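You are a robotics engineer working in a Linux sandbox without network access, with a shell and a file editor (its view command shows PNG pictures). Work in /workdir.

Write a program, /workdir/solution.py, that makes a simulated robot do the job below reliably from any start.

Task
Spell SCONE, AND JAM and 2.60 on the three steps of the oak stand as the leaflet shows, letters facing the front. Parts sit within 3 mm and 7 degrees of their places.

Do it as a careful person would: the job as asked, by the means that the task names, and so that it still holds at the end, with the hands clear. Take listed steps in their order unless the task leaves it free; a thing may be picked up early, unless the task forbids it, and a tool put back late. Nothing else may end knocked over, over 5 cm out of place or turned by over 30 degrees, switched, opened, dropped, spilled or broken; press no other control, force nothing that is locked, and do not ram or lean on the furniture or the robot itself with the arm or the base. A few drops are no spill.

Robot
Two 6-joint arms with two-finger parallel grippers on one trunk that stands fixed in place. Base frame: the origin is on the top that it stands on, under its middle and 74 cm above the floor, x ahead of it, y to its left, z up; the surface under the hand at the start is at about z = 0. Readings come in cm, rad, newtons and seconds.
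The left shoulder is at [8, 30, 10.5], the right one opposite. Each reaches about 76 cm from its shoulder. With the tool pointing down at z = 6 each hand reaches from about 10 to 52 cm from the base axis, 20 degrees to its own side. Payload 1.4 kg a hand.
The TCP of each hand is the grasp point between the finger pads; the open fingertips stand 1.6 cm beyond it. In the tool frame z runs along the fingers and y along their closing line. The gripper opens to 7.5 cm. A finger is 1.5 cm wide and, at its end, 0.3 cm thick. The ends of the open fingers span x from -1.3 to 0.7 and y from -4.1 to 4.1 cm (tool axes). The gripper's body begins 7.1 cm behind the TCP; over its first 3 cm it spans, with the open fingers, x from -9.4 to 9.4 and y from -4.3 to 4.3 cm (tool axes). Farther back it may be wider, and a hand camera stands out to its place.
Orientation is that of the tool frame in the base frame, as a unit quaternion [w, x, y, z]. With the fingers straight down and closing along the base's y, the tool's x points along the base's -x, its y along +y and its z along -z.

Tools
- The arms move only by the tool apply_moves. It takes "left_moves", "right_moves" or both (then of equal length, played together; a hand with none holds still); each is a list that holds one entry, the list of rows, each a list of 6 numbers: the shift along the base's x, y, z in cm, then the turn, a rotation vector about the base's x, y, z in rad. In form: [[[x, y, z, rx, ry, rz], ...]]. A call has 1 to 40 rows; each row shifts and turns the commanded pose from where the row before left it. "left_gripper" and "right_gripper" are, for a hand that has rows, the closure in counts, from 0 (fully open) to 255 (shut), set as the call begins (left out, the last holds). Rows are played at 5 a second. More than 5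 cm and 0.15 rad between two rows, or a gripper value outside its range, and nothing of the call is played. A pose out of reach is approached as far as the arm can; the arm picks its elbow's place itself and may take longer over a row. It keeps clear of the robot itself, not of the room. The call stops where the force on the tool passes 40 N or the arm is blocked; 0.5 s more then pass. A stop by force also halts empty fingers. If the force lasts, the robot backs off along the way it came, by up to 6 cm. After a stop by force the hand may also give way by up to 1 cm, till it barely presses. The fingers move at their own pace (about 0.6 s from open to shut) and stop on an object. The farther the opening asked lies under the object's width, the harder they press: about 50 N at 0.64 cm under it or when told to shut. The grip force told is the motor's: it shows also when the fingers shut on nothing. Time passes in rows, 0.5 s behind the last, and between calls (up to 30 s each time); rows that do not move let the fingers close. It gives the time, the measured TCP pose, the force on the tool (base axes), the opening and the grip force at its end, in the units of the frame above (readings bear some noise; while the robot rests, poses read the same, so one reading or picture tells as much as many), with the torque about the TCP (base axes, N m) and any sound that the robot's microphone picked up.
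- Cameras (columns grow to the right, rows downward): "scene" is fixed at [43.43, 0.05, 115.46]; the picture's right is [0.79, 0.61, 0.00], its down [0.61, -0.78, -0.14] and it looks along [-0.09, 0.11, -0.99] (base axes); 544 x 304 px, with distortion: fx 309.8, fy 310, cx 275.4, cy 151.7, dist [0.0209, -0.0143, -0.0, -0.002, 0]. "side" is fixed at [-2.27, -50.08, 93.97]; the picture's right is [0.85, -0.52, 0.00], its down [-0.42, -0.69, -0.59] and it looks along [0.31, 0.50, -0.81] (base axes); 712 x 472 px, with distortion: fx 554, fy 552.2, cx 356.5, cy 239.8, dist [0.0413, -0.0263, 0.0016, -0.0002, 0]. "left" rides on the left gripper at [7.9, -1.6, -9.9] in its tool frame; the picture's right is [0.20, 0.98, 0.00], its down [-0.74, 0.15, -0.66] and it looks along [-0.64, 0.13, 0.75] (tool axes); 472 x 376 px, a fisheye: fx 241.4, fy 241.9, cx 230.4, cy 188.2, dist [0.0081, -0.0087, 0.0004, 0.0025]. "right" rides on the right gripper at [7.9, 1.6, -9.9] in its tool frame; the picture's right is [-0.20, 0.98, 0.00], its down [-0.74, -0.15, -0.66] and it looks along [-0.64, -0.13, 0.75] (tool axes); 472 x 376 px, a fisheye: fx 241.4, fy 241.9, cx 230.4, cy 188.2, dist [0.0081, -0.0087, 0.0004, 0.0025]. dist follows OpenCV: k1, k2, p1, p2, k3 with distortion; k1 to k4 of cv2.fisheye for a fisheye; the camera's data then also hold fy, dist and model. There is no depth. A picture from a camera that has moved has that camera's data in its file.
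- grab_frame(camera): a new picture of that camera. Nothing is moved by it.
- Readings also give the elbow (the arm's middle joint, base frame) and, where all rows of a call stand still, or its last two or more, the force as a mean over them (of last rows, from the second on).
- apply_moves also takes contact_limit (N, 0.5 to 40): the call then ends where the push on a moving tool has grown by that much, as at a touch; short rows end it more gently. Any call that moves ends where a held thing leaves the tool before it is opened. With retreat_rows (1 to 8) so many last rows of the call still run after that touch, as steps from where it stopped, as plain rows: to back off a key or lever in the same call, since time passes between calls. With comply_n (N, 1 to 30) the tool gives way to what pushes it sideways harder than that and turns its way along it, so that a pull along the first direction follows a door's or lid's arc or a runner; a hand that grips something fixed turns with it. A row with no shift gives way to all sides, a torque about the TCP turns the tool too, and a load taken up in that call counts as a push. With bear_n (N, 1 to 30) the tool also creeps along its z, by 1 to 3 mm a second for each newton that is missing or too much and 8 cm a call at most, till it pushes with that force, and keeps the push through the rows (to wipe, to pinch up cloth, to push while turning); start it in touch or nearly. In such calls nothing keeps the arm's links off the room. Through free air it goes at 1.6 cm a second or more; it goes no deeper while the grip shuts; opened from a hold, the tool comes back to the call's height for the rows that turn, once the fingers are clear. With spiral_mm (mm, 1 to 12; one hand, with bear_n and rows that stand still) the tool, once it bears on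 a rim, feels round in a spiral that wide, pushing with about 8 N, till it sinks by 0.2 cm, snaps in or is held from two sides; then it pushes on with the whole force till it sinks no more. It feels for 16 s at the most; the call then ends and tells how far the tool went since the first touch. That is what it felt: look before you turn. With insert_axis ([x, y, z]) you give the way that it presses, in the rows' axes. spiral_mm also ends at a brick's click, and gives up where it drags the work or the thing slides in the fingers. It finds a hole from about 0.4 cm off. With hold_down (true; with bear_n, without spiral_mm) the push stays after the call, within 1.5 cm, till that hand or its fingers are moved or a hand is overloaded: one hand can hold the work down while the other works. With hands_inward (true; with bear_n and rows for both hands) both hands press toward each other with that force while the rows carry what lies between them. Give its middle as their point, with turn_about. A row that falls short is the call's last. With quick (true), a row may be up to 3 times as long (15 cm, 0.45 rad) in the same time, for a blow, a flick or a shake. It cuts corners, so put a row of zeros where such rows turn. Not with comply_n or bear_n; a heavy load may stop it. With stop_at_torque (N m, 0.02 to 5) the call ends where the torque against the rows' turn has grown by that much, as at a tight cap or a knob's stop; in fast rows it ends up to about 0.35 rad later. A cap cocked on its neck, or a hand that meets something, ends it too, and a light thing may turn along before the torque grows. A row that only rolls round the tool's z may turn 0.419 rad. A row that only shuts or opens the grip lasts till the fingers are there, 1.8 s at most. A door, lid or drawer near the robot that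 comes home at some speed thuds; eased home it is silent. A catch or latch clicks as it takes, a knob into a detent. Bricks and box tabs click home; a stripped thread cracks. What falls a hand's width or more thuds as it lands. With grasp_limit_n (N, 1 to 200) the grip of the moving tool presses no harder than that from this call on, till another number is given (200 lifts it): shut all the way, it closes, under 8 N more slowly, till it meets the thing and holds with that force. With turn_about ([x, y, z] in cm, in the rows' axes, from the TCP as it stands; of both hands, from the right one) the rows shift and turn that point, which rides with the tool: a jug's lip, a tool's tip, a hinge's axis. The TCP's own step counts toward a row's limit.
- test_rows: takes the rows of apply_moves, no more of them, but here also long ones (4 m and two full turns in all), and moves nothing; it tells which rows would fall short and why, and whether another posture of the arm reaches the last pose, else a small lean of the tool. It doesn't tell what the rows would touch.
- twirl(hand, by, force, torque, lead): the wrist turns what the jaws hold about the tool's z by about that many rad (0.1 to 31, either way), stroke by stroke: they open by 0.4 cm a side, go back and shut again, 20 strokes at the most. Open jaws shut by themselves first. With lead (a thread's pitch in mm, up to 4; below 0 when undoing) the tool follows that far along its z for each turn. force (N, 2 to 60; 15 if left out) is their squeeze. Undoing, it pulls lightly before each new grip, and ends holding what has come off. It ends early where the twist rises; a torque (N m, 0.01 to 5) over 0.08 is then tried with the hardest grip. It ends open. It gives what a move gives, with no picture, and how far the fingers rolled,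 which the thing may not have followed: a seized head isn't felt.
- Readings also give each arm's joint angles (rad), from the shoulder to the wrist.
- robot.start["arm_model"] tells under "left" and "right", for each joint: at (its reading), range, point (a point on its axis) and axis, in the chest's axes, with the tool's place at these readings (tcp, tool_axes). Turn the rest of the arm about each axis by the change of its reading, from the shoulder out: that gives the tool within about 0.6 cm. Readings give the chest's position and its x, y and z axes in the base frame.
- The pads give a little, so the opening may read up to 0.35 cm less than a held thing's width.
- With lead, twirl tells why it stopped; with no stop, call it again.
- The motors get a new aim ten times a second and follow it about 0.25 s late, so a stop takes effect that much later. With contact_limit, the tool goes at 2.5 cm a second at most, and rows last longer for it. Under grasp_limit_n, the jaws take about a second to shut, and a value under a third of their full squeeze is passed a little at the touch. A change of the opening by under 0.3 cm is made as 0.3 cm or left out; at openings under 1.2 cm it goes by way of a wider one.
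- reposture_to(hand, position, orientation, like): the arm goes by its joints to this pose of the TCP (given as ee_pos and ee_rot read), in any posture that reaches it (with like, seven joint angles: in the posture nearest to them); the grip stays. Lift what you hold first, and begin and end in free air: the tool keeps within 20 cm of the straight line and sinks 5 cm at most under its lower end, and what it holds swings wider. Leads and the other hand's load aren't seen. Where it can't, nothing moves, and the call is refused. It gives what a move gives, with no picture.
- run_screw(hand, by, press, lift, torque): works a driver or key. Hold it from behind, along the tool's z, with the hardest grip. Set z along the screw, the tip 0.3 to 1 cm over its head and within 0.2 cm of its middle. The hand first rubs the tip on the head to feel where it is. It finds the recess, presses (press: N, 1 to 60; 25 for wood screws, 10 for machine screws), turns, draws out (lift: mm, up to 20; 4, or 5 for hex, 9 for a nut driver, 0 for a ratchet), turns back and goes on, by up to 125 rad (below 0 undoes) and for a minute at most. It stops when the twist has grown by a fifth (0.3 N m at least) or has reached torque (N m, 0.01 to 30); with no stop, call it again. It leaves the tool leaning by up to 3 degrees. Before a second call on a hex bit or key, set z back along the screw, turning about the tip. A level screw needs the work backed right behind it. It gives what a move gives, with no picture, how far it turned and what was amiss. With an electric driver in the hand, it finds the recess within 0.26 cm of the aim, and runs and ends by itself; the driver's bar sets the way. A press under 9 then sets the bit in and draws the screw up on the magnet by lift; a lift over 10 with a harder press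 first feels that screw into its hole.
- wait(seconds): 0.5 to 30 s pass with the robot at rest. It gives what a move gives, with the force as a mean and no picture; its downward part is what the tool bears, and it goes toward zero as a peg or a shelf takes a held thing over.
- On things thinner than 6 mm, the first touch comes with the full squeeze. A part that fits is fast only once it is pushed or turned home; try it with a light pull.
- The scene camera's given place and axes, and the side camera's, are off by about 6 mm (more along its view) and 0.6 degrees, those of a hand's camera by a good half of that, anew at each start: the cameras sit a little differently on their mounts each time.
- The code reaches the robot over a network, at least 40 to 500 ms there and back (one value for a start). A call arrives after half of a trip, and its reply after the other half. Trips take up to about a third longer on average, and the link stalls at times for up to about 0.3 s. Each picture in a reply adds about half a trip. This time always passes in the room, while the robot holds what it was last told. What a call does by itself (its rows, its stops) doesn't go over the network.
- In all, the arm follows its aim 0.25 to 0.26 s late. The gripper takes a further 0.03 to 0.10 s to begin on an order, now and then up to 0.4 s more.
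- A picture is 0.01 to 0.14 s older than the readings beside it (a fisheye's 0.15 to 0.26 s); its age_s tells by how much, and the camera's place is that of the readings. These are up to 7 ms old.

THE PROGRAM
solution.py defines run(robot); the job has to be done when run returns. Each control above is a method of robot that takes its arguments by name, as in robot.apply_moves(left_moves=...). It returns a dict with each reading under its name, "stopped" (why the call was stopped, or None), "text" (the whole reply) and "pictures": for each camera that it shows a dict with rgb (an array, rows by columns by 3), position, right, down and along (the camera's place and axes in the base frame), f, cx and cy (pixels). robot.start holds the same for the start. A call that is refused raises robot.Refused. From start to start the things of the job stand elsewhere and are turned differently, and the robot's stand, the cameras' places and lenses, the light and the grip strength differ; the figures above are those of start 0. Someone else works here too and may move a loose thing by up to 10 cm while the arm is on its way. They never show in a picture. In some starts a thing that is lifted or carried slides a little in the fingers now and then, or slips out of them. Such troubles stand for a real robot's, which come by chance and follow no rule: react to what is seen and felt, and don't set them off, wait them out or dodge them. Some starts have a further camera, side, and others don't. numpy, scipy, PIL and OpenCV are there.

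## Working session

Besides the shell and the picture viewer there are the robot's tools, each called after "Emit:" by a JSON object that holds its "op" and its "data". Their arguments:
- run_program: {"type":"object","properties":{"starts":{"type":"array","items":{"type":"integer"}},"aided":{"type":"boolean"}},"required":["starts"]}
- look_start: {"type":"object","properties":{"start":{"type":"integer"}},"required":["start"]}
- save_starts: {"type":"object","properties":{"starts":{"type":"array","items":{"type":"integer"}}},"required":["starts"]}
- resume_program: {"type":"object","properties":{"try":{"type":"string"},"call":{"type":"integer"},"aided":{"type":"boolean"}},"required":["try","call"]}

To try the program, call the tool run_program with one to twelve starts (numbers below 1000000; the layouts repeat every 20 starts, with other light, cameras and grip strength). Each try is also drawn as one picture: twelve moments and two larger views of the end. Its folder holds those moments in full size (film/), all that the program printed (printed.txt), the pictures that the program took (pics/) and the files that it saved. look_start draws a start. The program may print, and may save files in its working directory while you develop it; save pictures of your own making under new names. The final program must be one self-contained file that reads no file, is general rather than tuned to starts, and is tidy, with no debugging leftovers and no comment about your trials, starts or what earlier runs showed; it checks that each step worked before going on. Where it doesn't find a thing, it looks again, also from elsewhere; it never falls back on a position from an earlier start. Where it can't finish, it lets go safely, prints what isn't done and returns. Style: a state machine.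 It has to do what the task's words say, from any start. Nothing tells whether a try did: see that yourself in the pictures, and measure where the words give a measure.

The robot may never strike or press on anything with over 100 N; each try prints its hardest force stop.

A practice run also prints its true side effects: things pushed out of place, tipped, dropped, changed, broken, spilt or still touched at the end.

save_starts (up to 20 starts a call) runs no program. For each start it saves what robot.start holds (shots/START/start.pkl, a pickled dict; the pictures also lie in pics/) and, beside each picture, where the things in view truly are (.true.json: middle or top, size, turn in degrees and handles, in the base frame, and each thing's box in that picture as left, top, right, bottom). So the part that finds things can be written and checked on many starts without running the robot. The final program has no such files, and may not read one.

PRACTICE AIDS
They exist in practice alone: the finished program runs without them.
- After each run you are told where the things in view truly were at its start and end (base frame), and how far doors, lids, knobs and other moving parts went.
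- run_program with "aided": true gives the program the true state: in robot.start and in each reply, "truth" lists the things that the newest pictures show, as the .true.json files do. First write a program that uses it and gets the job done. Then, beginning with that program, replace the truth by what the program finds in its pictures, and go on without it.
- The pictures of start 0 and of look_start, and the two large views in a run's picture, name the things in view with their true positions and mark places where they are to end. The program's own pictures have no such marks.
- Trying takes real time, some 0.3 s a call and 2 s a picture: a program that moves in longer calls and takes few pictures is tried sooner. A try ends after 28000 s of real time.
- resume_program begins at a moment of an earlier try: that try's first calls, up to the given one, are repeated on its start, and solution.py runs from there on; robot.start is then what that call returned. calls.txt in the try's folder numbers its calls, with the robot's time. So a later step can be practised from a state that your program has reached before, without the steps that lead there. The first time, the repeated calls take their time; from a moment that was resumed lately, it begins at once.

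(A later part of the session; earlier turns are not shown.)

```bash
cd /workdir; cat src/g_job.py
```

```text
# ------------------------------------------------------------------------------------------ job

# Where a hand looks at its half of the board from: out from the middle, back, height, turn, tilt.
VIEWPOINTS = [(22, -9, 21, -35, 15), (25, -6, 22, -10, 22), (28, -11, 20, 0, 15),
              (33, -6, 20, 15, 20), (29, -3, 22, 0, 25), (20, -4, 23, -25, 30)]
TRIAL_OFFSETS = [(0, 0), (0, 0), (0, 0.15), (0, -0.15), (0.2, 0), (-0.2, 0), (0.2, 0.15),
                 (-0.2, -0.15), (0.4, 0), (-0.4, 0), (0.2, -0.15), (-0.2, 0.15)]
AROUND = np.array([(0, 0, 0), (1, 0, 0), (-1, 0, 0), (0, 1, 0), (0, -1, 0)]) + 0.5 * UP
PATIENCE = 12       # transfers, searches and setbacks for one goal before the others go first
MOST_SETBACKS = 36


class Job:
    """The state machine: each state is a method that returns the next one.

    locate > survey > choose > take > carry > insert > release > choose ... > inspect > finish.
    A tile that goes astray takes the way of search > choose > gather > set_down > search ...,
    and any step that fails leads to regroup.
    """

    def __init__(self, robot):
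        self.robot, self.world = robot, World()
        left, right = Arm(robot, self.world, "left"), Arm(robot, self.world, "right")
        left.other, right.other = right, left
        self.arms, self.arm = {1: left, -1: right}, left
        self.goal = self.transfer = None
        self.lean = 0.0
        self.clue = None        # where a tile that has gone astray was last
        self.setbacks, self.barred = [], []
        self.efforts, self.patience = Counter(), PATIENCE

    @property
    def glyph(self):
        return GOALS[self.goal]

    def run(self):
        state = self.locate
        while state:
            note("STATE", state.__name__)  # dbg
            try:
                state = state()
            except (Setback, self.robot.Refused) as setback:
                print(f"Setback in {state.__name__}: {setback}")
                note("setback:", setback)  # dbg
                self.setbacks.append(setback)
                self.efforts[self.goal] += 1
                hopeless = len(self.setbacks) > MOST_SETBACKS or self.efforts[None] > 2
                state = self.finish if hopeless else self.regroup if self.goal else self.locate

    # Finding things

    def locate(self):
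        """Find the board and the stand from afar, and then with a hand's camera from well above."""
        world, eyes, board_seen = self.world, [], False
        for _ in range(6):
            board_seen = board_seen or self.look_from_afar()
            if not self.aim_at(apply(world.frame("board"), 12 * AROUND), 33, eyes, 0.6 * UP):
                continue
            picture = self.arm.snap()
            keep("over", picture, self.arm)  # dbg
            eyes.append(picture.eye)
            board, stand = find_furniture(picture, self.arm.in_the_way())
            if board is not None and not board_seen:
                world.put("board", board, 3.0, 0.05)
            if stand is not None:
                world.put("stand", stand, 3.0, 0.06)
                if self.arm.register(picture, "stand") and self.arm.register(picture, "board"):
                    return self.survey if self.goal is None else self.resume()
        raise Astray("the stand and the board can't be found")

    def look_from_afar(self):
        """Tell whether a fixed camera shows the board; follow the stand if it has been moved."""
        arms = [Boxes(arm_boxes(arm.side, arm.joints)) for arm in self.arms.values()]
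        for camera in filter(self.robot.start["pictures"].get, ("scene", "side")):
            picture = Picture(self.robot.grab_frame(camera=camera)["pictures"][camera])
            board, stand = find_furniture(picture, arms)
            if board is not None:
                self.world.put("board", board, 1.2, 0.012)
                if stand is not None and "stand" in self.world.found:
                    self.world.put("stand", stand, 1.5, 0.03)
                return True
        return False

    def survey(self):
        """Read the tiles in the racks with the hands' cameras."""
        world, readings = self.world, {slot: [] for slot in RACK_SLOTS}
        for arm in self.arms.values():
            mine = [slot for slot in RACK_SLOTS if slot.x * arm.side < 0]
            self.arm, looks = arm, 0
            arm.other.park()
            for out, back, height, swing, tilt in VIEWPOINTS:
                place = planar(-arm.side * out, back, (90 + arm.side * swing) * DEGREE, height)
                with contextlib.suppress(Setback):
                    arm.travel(world.frame("board") @ place @ turn("y", -tilt * DEGREE) @ DOWN,
                               TAKING_GAP)
                    picture = arm.look("board")
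                    looks += 1
                    for slot in mine:
                        scores = glyph_scores(picture, world.seat(slot),
                                              world.solids(slot) + arm.in_the_way())
                        if scores is not None and scores.max() > 0.85:
                            readings[slot].append(scores)
                    arm.register(picture, "stand")
                if looks > 1 and all(readings[slot] for slot in mine):
                    break
            if not any(readings[slot] for slot in mine):
                raise Astray(f"the {arm.name} hand can't make out its racks")
        slots = [slot for slot in RACK_SLOTS if readings[slot]]
        scores = np.array([np.mean(readings[slot], 0) for slot in slots])
        scores = scores[:, [GLYPHS.index(glyph) for glyph in TILE_SET]]
        for row, column in zip(*linear_sum_assignment(scores, maximize=True)):
            world.tiles[slots[row]] = Tile(TILE_SET[column], False)
        note("read", "".join(tile.glyph or "?" for tile in world.tiles.values()), scores.max(1))  # dbg
        return self.choose

    def aim_at(self, targets, distance, eyes, facing=0.3 * UP):
        """Turn the better placed hand's camera on the targets; tell whether that could be done."""
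        options = []
        for arm in self.arms.values():
            if arm.other.held is None:
                space = Space(self.world, arm.side, TAKING_GAP, arm.held)
                merit, tool = space.viewpoint(arm, targets, distance, eyes, facing)
                options.append((merit + 0.3 * (arm is self.arm), arm, tool))
        _, arm, tool = max(options, key=lambda option: option[0])
        if tool is not None:
            arm.other.park()
            self.arm = arm
            with contextlib.suppress(Unreachable):
                arm.travel(tool, TAKING_GAP if arm.held is None else None)
                return True
        return False

    def view_of(self, targets, distance, earlier=(), facing=0.3 * UP):
        """A list of one view of the targets from another side than before, or an empty one."""
        eyes = [view.picture.eye for view in earlier]
        view = self.aim_at(targets, distance, eyes, facing) and self.arm.view()
        return [view] if view else []

    def mislay(self, place):
        """Give up the belief that a tile is at a place, but still keep clear of it."""
        self.clue = (self.world.seat(place) @ TILE_MIDDLE)[:3, 3]
        self.world.hazards.append(Boxes(TILE_BOX, self.world.seat(place), 0.2))
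        self.world.tiles.pop(place, None)

    def search(self):
        """Look over the table for the tile that is wanted, first around where it was last."""
        world = self.world
        for place in [place for place, tile in world.tiles.items() if tile.glyph is None]:
            self.mislay(place)
        clue = world.frame("board")[:3, 3] + 30 * UP if self.clue is None else self.clue
        leads = [clue] if distance_to(world.solids(), clue[None, None]) < 3 else []
        ground, examined, views = world.ground(), [], []
        apart = np.linalg.norm(ground[:, None, :2] - ground[:, :2], axis=2)
        chance = np.exp(-np.linalg.norm((ground - clue)[:, :2], axis=1) / 6) + 0.003
        for _ in range(22):
            if leads:
                examined.append(min(leads, key=lambda lead: np.linalg.norm(lead - clue)))
                views = []
                if self.examine(examined[-1], views) == self.glyph:
                    self.clue, world.hazards = None, []
                    return self.choose
            else:
                focus = apart[(np.exp(-(apart / 6) ** 2) @ chance).argmax()] < 8
                views = self.view_of(ground[focus], 25, views)
                chance[focus] *= 0.5
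            for view in views:
                chance[view.sees(ground) & view.sees(ground + 2.5 * UP)] *= 0.1
                leads += view.blobs()
            leads = [lead for lead in leads
                     if all(np.linalg.norm((lead - place)[:2]) > 4 for place in examined)]
        self.clue, world.hazards = None, []
        self.efforts[self.goal] += PATIENCE // 2
        raise Setback(f"a tile {self.glyph} can't be found")

    def examine(self, place, views):
        """Add views of a place from several sides; note the tile there, and tell its glyph."""
        world = self.world
        note("   examine", place)  # dbg
        world.hazards.append(Boxes([place - (2, 2, 3), place + (2, 2, 3.5)]))
        for _ in range(5):
            if len(views) < 3:
                views += self.view_of(place + AROUND, 18, views)
        middle, slot = find_tile(views, place, world) if len(views) > 1 else (None, None)
        if middle is None:
            return None
        spot = Spot(inverse(world.frame("board")) @ middle @ inverse(TILE_MIDDLE), sure=False)
        world.tiles[spot] = Tile(self.glyph, False)
        return self.identify(spot, views, slot)

    def identify(self, spot, views, slot=None):
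        """Read a loose tile, looking at both its faces if need be, and note it anew; its glyph."""
        world = self.world
        glyph, pose = read_tile(views, spot, world, self.glyph)
        for normal in (-pose[:3, 1], pose[:3, 1]):
            if glyph is None and -0.5 < normal[2] < 0.9:
                before = (pose @ TILE_MIDDLE)[:3, 3] + 1.5 * normal
                views += self.view_of(before + AROUND, 17, facing=1.5 * normal)
                glyph, pose = read_tile(views, spot, world, self.glyph)
        del world.tiles[spot]
        if slot and glyph and upright(pose):
            world.tiles[slot] = Tile(glyph, bool(pose[:3, 1] @ world.seat(slot)[:3, 1] < 0))
        else:
            spot = Spot(inverse(world.frame("board")) @ pose, sure=glyph is not None)
            world.tiles[spot] = Tile(glyph or self.glyph, False)
        note("FOUND", glyph, slot, (spot.pose @ TILE_MIDDLE)[:3, 3], pose[2, :3])  # dbg
        return glyph or self.glyph

    # Deciding

    def in_place(self, slot):
        return slot in GOALS and self.world.tiles.get(slot) == Tile(GOALS[slot], False)

    def choose(self):
        """Settle which tile goes next, and how."""
        world, goal = self.world, self.goal
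        wanting = [slot for slot, glyph in GOALS.items() if not self.in_place(slot)
                   and (slot not in world.tiles or world.tiles[slot].glyph == glyph)]
        if not (self.clue is not None and self.efforts[goal] < self.patience):
            goal = next((slot for slot in wanting if self.efforts[slot] < self.patience), None)
        if goal is None and wanting and self.patience == PATIENCE:
            self.patience *= 2
            return self.choose
        if goal is None:
            return self.inspect
        if goal != self.goal:
            self.goal, self.barred = goal, []
        self.efforts[goal] += 1
        sources = [Stop(place, tile.turned) for place, tile in world.tiles.items()
                   if tile.glyph == self.glyph and not self.in_place(place)]
        if self.clue is not None or not sources:
            return self.search
        sources = [stop for stop in sources if stop.place not in RACK_SLOTS] or sources
        routers = [Router(world, goal, source, self.barred) for source in sources]
        self.transfer = best_transfer(lambda leeway: [r.from_source(leeway) for r in routers])
        if self.transfer is None:
            self.efforts[goal] += PATIENCE // 2
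            self.mislay(sources[0].place)
            raise Setback(f"no hand can get at the tile {self.glyph}")
        t = self.transfer  # dbg
        note(f"===== {self.glyph} cost {t.cost:.2f} side {t.side} width {width_in(t.grip):.1f} tilt {np.degrees(np.arccos(-(world.seat(*t.source) @ t.grip)[2, 2])):.0f}", *[(s.place.owner, s.place.pose[:3, 3], s.place.pose[2, :3], s.turned) for s in (t.source, t.target)])  # dbg
        self.arms[-self.transfer.side].park()
        self.arm = self.arms[self.transfer.side]
        return self.gather if isinstance(self.transfer.source.place, Spot) else self.take

    def delivery(self):
        return self.set_down if isinstance(self.transfer.target.place, Spot) else self.carry

    def regroup(self):
        """Back off after a setback, and take stock of the hand and of the furniture."""
        arm, transfer = self.arm, self.transfer
        if arm.held is not None and not arm.gripping:
            self.clue, arm.held = (arm.tool @ arm.held @ TILE_MIDDLE)[:3, 3], None
        elif transfer:
            self.barred.append((arm.side, transfer.source if arm.held is None else transfer.target))
        if arm.space().clearance(arm.joints[None])[0] < 3 or self.clue is not None:
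            arm.rise(3.5)
        if isinstance(self.setbacks[-1], Astray) and self.efforts[self.goal] < self.patience:
            return self.locate
        return self.resume()

    def resume(self):
        return self.choose if self.arm.held is None else self.reroute

    def reroute(self):
        """Find another place for the tile in the hand: a spot, if it has proved hard to place."""
        arm, source = self.arm, self.transfer.source
        hard = isinstance(self.setbacks[-1], Misfit) or self.efforts[self.goal] >= self.patience

        def allowed(place):
            return (isinstance(place, Spot) or not hard) and (source.place.sure or not upright(place.pose))

        router = Router(self.world, self.goal, None, self.barred)
        transfer = best_transfer(lambda leeway: [router.from_hand(arm, allowed, leeway)])
        if transfer is None or self.efforts[self.goal] > self.patience + 3:
            self.put_aside()
            return self.choose
        self.transfer = transfer._replace(source=source)
        return self.delivery()

    # Handling a tile

    def take(self):
        """Take the tile out of its slot by its faces."""
        arm, world, grip, source = self.arm, self.world, self.transfer.grip, self.transfer.source
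        lean = arm.space(without=source.place).docking(source, grip[None], True)[1][0]
        depth = SLOT_DEPTH[source.place.owner]
        above = off_tile(world.over(source, -depth, lean), grip)
        arm.travel(arm.space(TAKING_GAP).standoff(above, world.seat(*source)), TAKING_GAP)
        self.expect_tile(arm.look(source.place.owner), source.place)
        tile = world.over(source, -depth, lean)
        arm.glide(off_tile(tile, grip), tile @ grip)
        note("   off", untwist(inverse(tile @ grip) @ arm.tool))  # dbg
        return self.lift(depth + FREE)

    def gather(self):
        """Pick up a loose tile."""
        arm, world, grip, source = self.arm, self.world, self.transfer.grip, self.transfer.source
        gap = width_in(grip) + LOOSE_PLAY
        arm.travel(arm.space(gap).standoff(off_tile(world.seat(*source), grip), np.eye(4)), gap)
        self.expect_tile(arm.glance(), source.place)
        arm.glide(off_tile(world.seat(*source), grip))
        self.expect_tile(arm.glance(), source.place)
        tile = world.seat(*source)
        arm.glide(off_tile(tile, grip), lifted(tile @ grip, 0.5), pace=0.5)
        arm.glide(lifted(tile @ grip, -0.05), pace=0.25)
        note("   off", untwist(inverse(tile @ grip) @ arm.tool), arm.force)  # dbg
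        if np.linalg.norm(apply(arm.tool, PAD) - apply(tile @ grip, PAD)) > 0.6:
            raise Setback("the fingers can't get round the tile")
        return self.lift(2.0)

    def expect_tile(self, picture, place):
        """See that a tile is at its place, and follow a loose one that has shifted a little."""
        tile, loose = self.world.seat(place), isinstance(place, Spot)
        near, far = self.arm.match_tile(picture, tile, on_level(tile) if loose else IN_PLACE, place)
        if near.count > 40 and max(near.share, far.share / 2) < 0.15:
            self.mislay(place)
            raise Setback("the tile isn't where it was")
        if loose and far.beats(near):
            note("   SHIFTED")  # dbg
            place.pose = nudged(place.pose, far)

    def lift(self, height):
        """Shut the fingers on the tile, see how it sits between them, and lift it clear."""
        arm, world, source = self.arm, self.world, self.transfer.source
        if not arm.grip(self.transfer.grip):
            self.mislay(source.place)
            raise Setback("the fingers missed the tile")
        del world.tiles[source.place]
        arm.glance([source.place.owner])
        arm.held = between_pads(inverse(arm.tool) @ world.seat(*source))
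        note("   held", untwist(self.transfer.grip @ arm.held))  # dbg
        clear = shift(z=height) @ arm.tool
        arm.glide(clear, arm.space().standoff(clear, world.frame(source.place.owner)))
        return self.delivery()

    def hand_at(self, height, aside=(0, 0)):
        tile = self.world.over(self.transfer.target, height, self.lean) @ shift(*aside)
        return tile @ inverse(self.arm.held)

    def miss(self):
        """Where the held tile's foot is, seen from the mouth of the slot that it is to go into."""
        mouth = self.world.over(self.transfer.target, 0, self.lean)
        return (inverse(mouth) @ self.arm.tool @ self.arm.held)[:3, 3]

    def plan_docking(self):
        cost, lean = self.arm.space(loaded=False).docking(self.transfer.target,
                                                          inverse(self.arm.held)[None], False)
        note("   lean", lean, cost)  # dbg
        self.lean = lean[0]
        return cost[0] < np.inf

    def watch(self):
        """Look at the slot and at the tile in the hand."""
        arm = self.arm
        if not arm.gripping:
            raise Setback("the tile has slipped out")
        if arm.notice_slide(arm.look(self.transfer.target.place.owner)) and not self.plan_docking():
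            raise Setback("the tile has slid too far in the fingers")

    def carry(self):
        """Bring the tile close to its slot."""
        arm = self.arm
        self.plan_docking()
        arm.travel(arm.space().standoff(self.hand_at(FREE), self.world.seat(*self.transfer.target)))
        self.watch()
        return self.insert

    def insert(self):
        """Line the tile up over the slot by sight and ease it in; feel around if it won't go."""
        arm = self.arm
        arm.glide(self.hand_at(FREE), self.hand_at(HOVER))
        for aside in TRIAL_OFFSETS:
            self.watch()
            note("   MISS", self.miss(), aside)  # dbg
            if np.abs(self.miss()[:2] - aside).max() > 0.25:
                arm.glide(self.hand_at(HOVER, aside))
                self.watch()
                note("   MISS", self.miss(), aside)  # dbg
            arm.glide(self.hand_at(HOVER - 0.1, aside), self.hand_at(-0.55, aside), pace=0.2)
            note("   DOWN", self.miss(), arm.force)  # dbg
            if self.miss()[2] < -0.33:
                return self.release
            arm.retrace()
        raise Misfit("the tile won't go into its slot")

    def release(self):
        """Let the tile sink home, draw the fingers off it and see that it stands in its slot."""
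        arm, world, target = self.arm, self.world, self.transfer.target
        arm.glide(self.hand_at(let_go_height(self.lean), self.miss()[:2] / 2), pace=0.25)
        note("   SEAT", self.miss(), arm.force)  # dbg
        above = arm.let_go(LEAVING_GAP - TILE_THICKNESS)
        world.tiles[target.place] = Tile(self.glyph, target.turned)
        arm.glide(above, arm.space().standoff(above, world.seat(*target)))
        near, far = arm.match_tile(arm.look(target.place.owner), world.seat(*target), IN_PLACE,
                                   target.place)
        if near.share < 0.45 or far.support > 1.3 * near.support:
            note("DOUBT")  # dbg
            self.mislay(target.place)
        return self.choose

    def set_down(self):
        """Put the tile down at a spot on the table."""
        arm, world = self.arm, self.world
        spot = Spot(self.transfer.target.place.pose, self.transfer.source.place.sure)

        def hand_at(height):
            return shift(z=height) @ world.seat(spot) @ inverse(arm.held)

        arm.travel(arm.space().standoff(hand_at(1.5), np.eye(4)))
        arm.glance()
        arm.glide(hand_at(1.5), hand_at(0.6))
        arm.glance()
        if not arm.gripping:
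            raise Setback("the tile has slipped out")
        arm.glide(hand_at(-0.25), pace=0.2)
        note("   SET", untwist(inverse(hand_at(0)) @ arm.tool), arm.force)  # dbg
        above = arm.let_go(LOOSE_PLAY)
        world.tiles[spot] = Tile(self.glyph, False)
        arm.glide(above, arm.space().standoff(above, np.eye(4)))
        if np.abs(spot.pose[2, :3]).max() < 0.99:
            self.mislay(spot)
            return self.choose
        self.expect_tile(arm.glance(), spot)
        if not spot.sure:
            self.identify(spot, [])
        return self.choose

    def put_aside(self):
        """Lower the tile onto whatever lies below the hand, and let go of it there."""
        arm = self.arm
        postures = [arm.space().posture(shift(z=-drop) @ arm.tool) for drop in np.arange(0, 25, 0.3)]
        free = (arm.space().clearance(np.array(postures)) > 0.2) & (joint_room(np.array(postures)) > 0)
        with contextlib.suppress(Setback):
            arm.glide(arm.space().tool(postures[max(free.argmin() - 1, 0)]))
        self.clue = (arm.tool @ arm.held @ TILE_MIDDLE)[:3, 3]
        arm.let_go(LOOSE_PLAY)
        arm.rise(5.0)

    # Ending

    def inspect(self):
        """Read the lines on the stand from the front; see to a tile that doesn't stand right."""
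        world, views = self.world, []
        misread = Counter({slot: 0 for slot in GOALS if self.in_place(slot)})
        for _ in range(10):
            faces = {slot: apply(world.seat(slot), FACE[::9, ::8].reshape(-1, 3) - (0, 0.1, 0))
                     for slot in misread}
            if not faces:
                break
            first = next(iter(faces.values()))
            targets = np.vstack([face for face in faces.values()
                                 if np.linalg.norm(face[0] - first[0]) < 12])
            for view in self.view_of(targets, 22, views[-2:], 0.6 * UP - world.frame("stand")[:3, 1]):
                views.append(view)
                for slot in faces:
                    scores = view.glyph_scores(world.seat(slot), slot)
                    note("   inspect", GOALS[slot], None if scores is None else round(scores[GLYPHS.index(GOALS[slot])], 2))  # dbg
                    if scores is None:
                        continue
                    misread[slot] += 1
                    if scores[GLYPHS.index(GOALS[slot])] > 0.8:
                        del misread[slot]
                    elif misread[slot] > 1 and self.efforts[slot] < 4:
                        self.goal, self.barred = slot, []
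                        self.efforts[slot] += 1
                        self.mislay(slot)
                        return self.choose
        return self.finish

    def finish(self):
        """Let go, get the hands clear and tell what isn't done."""
        if self.arm.gripping:
            with contextlib.suppress(Setback, self.robot.Refused):
                self.put_aside()
        for arm in (self.arm, self.arm.other):
            for _ in range(3):
                try:
                    arm.park()
                except (Setback, self.robot.Refused):
                    arm.rise(3.0)
        for slot, glyph in GOALS.items():
            if not self.in_place(slot):
                step = ("bottom", "middle", "top")[[slot in row for row in STEP_SLOTS].index(True)]
                print(f"Not done: the {glyph} of the {step} step isn't in its place.")
        return None


def run(robot):
    guarded(lambda r: Job(r).run(), robot)  # dbg
    return  # dbg
    Job(robot).run()
```

```bash
cd /workdir; cat src/a_geometry.py src/f_arm.py
```

```text
"""Spell SCONE / AND JAM / 2.60 on the oak letter stand.

The stand, the tile board and the tiles are found by fitting wire models of them to the edges in
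the pictures. Every look through a hand's camera also calibrates that arm. A tile is taken by its
faces, carried along a planned path, lined up over its slot by sight and eased in. A tile that no
arm can bring over in one go changes hands in a spare slot. `Job` is the state machine.

Lengths are in cm and angles in rad; a pose is a 4 x 4 matrix.
"""
import base64
import contextlib
import itertools
import zlib
from collections import Counter, namedtuple

import cv2
import numpy as np
from scipy.optimize import linear_sum_assignment
from scipy.spatial.transform import Rotation

DEGREE = np.pi / 180
UP = np.array([0.0, 0.0, 1.0])
RANDOM = np.random.default_rng(0)


# ---------------------------------------------------------------------------------------- poses

def shift(x=0.0, y=0.0, z=0.0):
    pose = np.eye(4)
    pose[:3, 3] = x, y, z
    return pose


def twist(vector):
    """The pose (or poses) of a rotation vector followed by a shift."""
    vector = np.asarray(vector, float)
    pose = np.zeros(vector.shape[:-1] + (4, 4))
    pose[..., :3, :3] = Rotation.from_rotvec(vector[..., :3]).as_matrix()
    pose[..., :3, 3] = vector[..., 3:]
    pose[..., 3, 3] = 1
    return pose


def untwist(pose):
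    return np.r_[Rotation.from_matrix(pose[:3, :3]).as_rotvec(), pose[:3, 3]]


def turn(axis, angle):
    """The turn (or turns) about the x, y or z axis."""
    return twist(np.multiply.outer(angle, np.eye(6)["xyz".index(axis)]))


def planar(x, y, yaw, z=0.0):
    return shift(x, y, z) @ turn("z", yaw)


def heading(pose):
    return np.arctan2(pose[1, 0], pose[0, 0])


def inverse(pose):
    return np.linalg.inv(pose)


def apply(pose, points):
    return np.asarray(points, float) @ np.swapaxes(pose[..., :3, :3], -1, -2) + (
        pose[:3, 3] if pose.ndim == 2 else pose[:, None, :3, 3])


def step_between(start, end):
    """The row of apply_moves that leads from one pose to the other."""
    return np.r_[end[:3, 3] - start[:3, 3], untwist(end @ inverse(start))[:3]]


def row_size(row):
    return max(np.linalg.norm(row[:3]), 28 * np.linalg.norm(row[3:]))


def unit(vectors):
    return vectors / (np.linalg.norm(vectors, axis=-1, keepdims=True) + 1e-12)


def slopes(function, x, step=1e-4):
    """A function's value at x and its Jacobian."""
    value = function(x)
    return value, np.stack([(function(x + step * e) - value) / step for e in np.eye(len(x))], -1)


# ----------------------------------------------------------------------------------- kinematics

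SIDES = (1, -1)     # left, right
UPPER_ARM, FOREARM, WRIST, WRIST_MOTOR, FOREARM_BEND = 26.4, 25.23, 7.4, 5.0, 1.8109
WRIST_TO_TCP = np.array([4.4, 0.0, 16.63])
JOINT_MIN = np.array([-2.58, -1.536, 0.4, -1.536, 0.035, -2.059])
JOINT_MAX = np.array([3.02, 2.059, 3.054, 1.536, 3.107, 2.059])
JOINT_LEVER = np.array([50.0, 45.0, 40.0, 28.0, 21.0, 13.0])
DOWN = np.diag([-1.0, 1.0, -1.0, 1.0])


def arm_foot(side):
    return np.array([6.0, 30.0 * side, 10.5])


def forward(side, joints):
    """The tool's pose, and the places of shoulder, elbow, two wrist joints and wrist motor."""
    q = np.moveaxis(np.asarray(joints, float), -1, 0)
    swing, bend, pitch = -side * q[0], FOREARM_BEND - q[1] - q[2], q[1] + q[2] + q[3] - np.pi
    out = np.cumsum([2.0 + 0 * swing, UPPER_ARM * np.sin(q[1]), FOREARM * np.cos(bend),
                     -WRIST * np.sin(pitch), WRIST_MOTOR * np.cos(pitch)], 0)
    up = np.cumsum([0 * swing, UPPER_ARM * np.cos(q[1]), FOREARM * np.sin(bend),
                    -WRIST * np.cos(pitch), -WRIST_MOTOR * np.sin(pitch)], 0)
    chain = np.stack([out * np.cos(swing), out * np.sin(swing), up], -1) + arm_foot(side)
    tool = (turn("z", swing) @ turn("y", pitch) @ turn("x", side * (q[4] - np.pi / 2))
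            @ turn("z", side * q[5]) @ DOWN)
    tool[..., :3, 3] = chain[3] + tool[..., :3, :3] @ WRIST_TO_TCP
    return tool, chain


def backward(side, tool):
    """The joint angles of a tool pose (or poses); the elbow is straight where it is too far."""
    wrist = tool[..., :3, 3] - tool[..., :3, :3] @ WRIST_TO_TCP - arm_foot(side)
    swing = np.arctan2(wrist[..., 1], wrist[..., 0])
    m = turn("z", -swing) @ tool @ DOWN
    pitch = np.arctan2(m[..., 0, 2], m[..., 2, 2])
    out = np.hypot(wrist[..., 0], wrist[..., 1]) - 2.0 + WRIST * np.sin(pitch)
    up = wrist[..., 2] + WRIST * np.cos(pitch)
    reach, rise = np.hypot(out, up), np.arctan2(up, out)
    upper, lower = (np.arccos(np.clip((a * a + reach * reach - b * b) / (2 * a * reach), -1, 1))
                    for a, b in ((UPPER_ARM, FOREARM), (FOREARM, UPPER_ARM)))
    shoulder = np.pi / 2 - rise - upper
    elbow = FOREARM_BEND - shoulder - rise + lower
    return np.stack([-side * swing, shoulder, elbow, pitch + np.pi - shoulder - elbow,
                     np.pi / 2 - side * np.arcsin(np.clip(m[..., 1, 2], -1, 1)),
                     side * np.arctan2(m[..., 1, 0], m[..., 1, 1])], -1)


def joint_room(joints):
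    """How far the nearest joint is from its stop."""
    return np.minimum(joints - JOINT_MIN, JOINT_MAX - joints).min(-1)


def span(joints, others):
    """Roughly how far the hand travels between two postures."""
    return np.linalg.norm((joints - others) * JOINT_LEVER, axis=-1)


# ------------------------------------------------------------------------------------------ arm

class Setback(Exception):
    """A step that didn't work out."""


class Unreachable(Setback):
    """A pose that the hand can't get to; it hasn't moved."""


class Astray(Setback):
    """The stand or the board isn't where it was."""


class Misfit(Setback):
    """A tile that won't go into its slot."""


TILE_HEAD = shift(z=TILE_HEIGHT - 1.0)
# How far a tile may be from where it is expected: as a rule, and if something has happened to it.
IN_HAND = (spread(0.004, 0.008, 0.005, 0.05, 0.03, 0.05), spread(0.004, 0.01, 0.005, 0.2, 0.03, 0.5),
           spread(0.005, 0.1, 0.005, 0.2, 0.03, 0.5))
IN_PLACE = spread(0.01, 0.005, 0.01, 0.07, 0.07, 0.04), spread(0.05, 0.06, 0.02, 0.25, 0.25, 0.8)
REST = np.zeros((2, 6))


def on_level(pose):
    """The like for a loose tile at this pose, which may have slid along what it lies on."""
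    up, none = np.outer(pose[2, :3], pose[2, :3]), np.zeros((3, 3))
    sliding = np.block([[0.08 ** 2 * up, none], [none, 0.3 ** 2 * (np.eye(3) - up)]])
    return IN_PLACE[0], IN_PLACE[0] + sliding


def nudged(pose, fit):
    return pose @ TILE_HEAD @ twist(fit.twist) @ inverse(TILE_HEAD)


def between_pads(pose):
    """A tile's pose in tool axes once the closing fingers have squared it up and centred it."""
    middle = pose @ TILE_MIDDLE
    across = middle[:3, np.abs(middle[1, :3]).argmax()]
    squared = twist([*np.cross(across * np.sign(across[1]), (0, 1, 0)), 0, 0, 0]) @ middle
    squared[:3, 3] = middle[:3, 3] * (1, 0, 1)
    return squared @ inverse(TILE_MIDDLE)


class Arm:
    def __init__(self, robot, world, name):
        self.robot, self.world, self.name = robot, world, name
        self.side = 1 if name == "left" else -1
        self.other, self.parked = None, False
        self.held = None        # the pose of the tile in the hand, in tool axes
        self.read(robot.start)
        picture = Picture(robot.start["pictures"][name])
        self.given_mount = inverse(self.read_tool) @ picture.pose
        self.mount = self.given_mount
        self.calibrate_mount(picture)

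    def read(self, reply):
        w, x, y, z = reply[f"{self.name}_ee_rot"]
        self.read_tool = shift(*reply[f"{self.name}_ee_pos"])
        self.read_tool[:3, :3] = Rotation.from_quat((x, y, z, w)).as_matrix()
        self.gap = reply[f"{self.name}_finger_gap"]
        self.force = np.array(reply[f"{self.name}_force"], float)

    def calibrate_mount(self, picture):
        """Find how the camera sits on the hand from the fingers' outline."""
        picture.pose = self.given_mount
        fit = picture.match(finger_wire(self.gap), np.eye(4),
                            spread(0.004, 0.004, 0.004, 0.3, 0.25, 0.3), tries=20)
        note(f"{self.name} mount {fit.share:.2f}", fit.twist)  # dbg
        if fit.share > GOOD_SHARE:
            self.mount = inverse(twist(fit.twist)) @ self.given_mount

    @property
    def joints(self):
        return backward(self.side, self.read_tool)

    @property
    def tool(self):
        """Where the tool truly is."""
        return forward(self.side, self.joints + self.world.joint_error(self.side))[0]

    def space(self, gap=None, loaded=True, without=None):
        return Space(self.world, self.side, self.gap if gap is None else gap,
                     self.held if loaded else None, without, self.other.joints)

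    def play(self, rows, gap=None):
        """Play rows and come to rest; the reason why they were cut short, if any."""
        options = {}
        if gap is not None:
            options[f"{self.name}_gripper"] = int(np.interp(gap, (0, 0.83, 1.6, 3.7, FULL_GAP),
                                                            (255, 224, 200, 128, 0)))
        self.parked = False
        self.last_rows = np.reshape(rows, (-1, 6))
        rows = np.vstack([self.last_rows, REST])
        for part in np.array_split(rows, -(-len(rows) // 40)):
            reply = self.robot.apply_moves(**{f"{self.name}_moves": [part.tolist()]}, **options)
            self.read(reply)
            note(f"  > {len(part)} rows t={reply['clock']} gap={self.gap} F={self.force} {options or ''} {reply['stopped'] or ''}", self.tool[:3, 3])  # dbg
            if reply["stopped"]:
                return reply["stopped"]
        return None

    def retrace(self):
        """Take back the last move, and with it the strain of whatever it pressed on."""
        self.play(-self.last_rows[::-1])

    def rows_through(self, postures):
        tools = [self.read_tool, *forward(self.side, postures)[0]]
        return np.array([step_between(a, b) for a, b in itertools.pairwise(tools)])

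    def eased(self, tool):
        """The posture for a pose; at the end of its reach the hand tips a little about its load."""
        pivot = apply(tool, PAD) if self.held is None else (tool @ self.held)[:3, 3]
        tools = np.array([tipped(self.side, tool, pivot, tilt) for tilt in np.arange(0, 0.13, 0.005)])
        postures = backward(self.side, tools) - self.world.joint_error(self.side)
        fine = joint_room(postures) > 0.012
        if not fine.any():
            raise Unreachable("a pose is out of reach")
        if fine.argmax(): note("   eased", fine.argmax() * 0.005)  # dbg
        return postures[fine.argmax()]

    def follow(self, postures, gap=None):
        """Move through the postures, and see that the hand gets to the last of them."""
        stopped = self.play(self.rows_through(postures), gap)
        if stopped:
            raise Setback(f"the hand was stopped: {stopped}")
        note("   arrival", round(row_size(step_between(self.read_tool, forward(self.side, postures[-1])[0])), 2))  # dbg
        if row_size(step_between(self.read_tool, forward(self.side, postures[-1])[0])) > 3.0:
            raise Setback("the hand has fallen short")

    def glide(self, *tools, pace=0.7):
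        """Go straight from one pose to the next."""
        nodes = [self.joints, *map(self.eased, tools)]
        steps = []
        for a, b in itertools.pairwise(nodes):
            size = row_size(step_between(*forward(self.side, [a, b])[0]))
            steps += list(np.linspace(a, b, 2 + int(size / pace))[1:])
        self.follow(steps)

    def travel(self, tool, gap=None):
        """Go to a pose by a path that keeps clear of everything."""
        space = self.space(max(self.gap, gap or 0))
        nodes = space.path(self.joints, self.eased(tool))
        if nodes is None:
            raise Unreachable("there is no free path")
        self.follow(space.paced(nodes), gap)

    def in_the_way(self):
        """What rides along and hides things from the hand's camera."""
        solids = [Boxes(hand_boxes(self.gap), self.tool, 0.12)]
        if self.held is not None:
            solids.append(Boxes(TILE_BOX, self.tool @ self.held, 0.15))
        return solids

    def camera(self, state):
        error = self.world.joint_error(self.side, state)
        return forward(self.side, self.joints + error)[0] @ self.mount

    def snap(self):
        reply = self.robot.grab_frame(camera=self.name)
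        picture = Picture(reply["pictures"][self.name])
        picture.truth = reply.get("truth")  # dbg
        self.read_tool = picture.pose @ inverse(self.given_mount)
        self.world.note_motion(self.side, self.joints)
        picture.pose = self.camera(self.world.state)
        return picture

    def register(self, picture, name):
        return self.world.register(picture, self.camera, name, self.in_the_way()) >= GOOD_SHARE

    def look(self, name):
        """Take a picture and learn from it how the hand lies to the stand or the board."""
        for _ in range(2):
            picture = self.snap()
            found = self.register(picture, name)
            keep(name, picture, self)  # dbg
            if found:
                return picture
            self.play([])
        raise Astray(f"the {name} isn't where it was")

    def glance(self, names=tuple(SOLIDS)):
        """Take a picture and learn from whatever it shows of the stand and the board."""
        picture = self.snap()
        picture.placed = any([self.register(picture, name) for name in names])
        keep("glance", picture, self, other=self.other.joints)  # dbg
        return picture

    def view(self):
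        """Look for loose tiles from here; None if neither the board nor the stand is made out."""
        picture = self.glance()
        arms = Boxes(arm_boxes(-self.side, self.other.joints) + arm_boxes(self.side, self.joints)[:10])
        return View(picture, self.world, [*self.in_the_way(), arms]) if picture.placed else None

    def match_tile(self, picture, pose, doubts, place=None):
        """Fits of a tile that is expected at a pose, with ever wider doubts."""
        solids = [Boxes(TILE_BOX, pose, -0.14), *self.world.solids(place), self.in_the_way()[0]]
        wire = picture.visible(moved(FINE_TILE_WIRE, pose), solids)
        fits = [picture.match(wire, pose @ TILE_HEAD, doubts[0], 2, reach=3),
                *(picture.match(wire, pose @ TILE_HEAD, doubt, 20, reach=5) for doubt in doubts[1:])]
        note(f"   tile n={len(wire)}", *[f"{f.support:.0f}" for f in fits], *[f.twist for f in fits[1:]])  # dbg
        return fits

    def notice_slide(self, picture):
        """Tell whether the tile has slid between the fingers, and note how it sits now."""
        still, shifted, turned = self.match_tile(picture, self.tool @ self.held, IN_HAND)
        best = shifted if shifted.beats(still) else still
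        best = turned if turned.beats(still) and turned.beats(shifted) else best
        if best is not still:
            note("   SLID", best is turned)  # dbg
            self.held = between_pads(nudged(self.held, best))
        return best is not still

    @property
    def gripping(self):
        return self.held is not None and abs(self.gap - width_in(inverse(self.held))) < 0.35

    def grip(self, grip):
        """Shut the fingers on a tile; tell whether they have it."""
        self.play(REST[:1], gap=0)
        self.held = inverse(grip)
        if not self.gripping:
            self.play(REST[:1], gap=max(width_in(grip), self.gap) + LOOSE_PLAY)
            self.held = None
        return self.gripping

    def let_go(self, play):
        """Open the fingers by so much and draw them off the tile."""
        tile, grip, self.held = self.tool @ self.held, inverse(self.held), None
        self.play(REST, gap=width_in(grip) + play)
        return off_tile(tile, grip)

    def rise(self, height):
        """Go straight up, as far as the arm's reach lets it."""
        for share in (1, 0.6, 0.3):
            with contextlib.suppress(Setback):
                return self.glide(lifted(self.tool, share * height))

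    def park(self):
        if self.parked:
            return
        swing = self.side * 60 * DEGREE
        self.travel(planar(*arm_foot(self.side)[:2], swing, 22.0) @ shift(x=26.0)
                    @ turn("y", -20 * DEGREE) @ DOWN)
        self.parked = True
```

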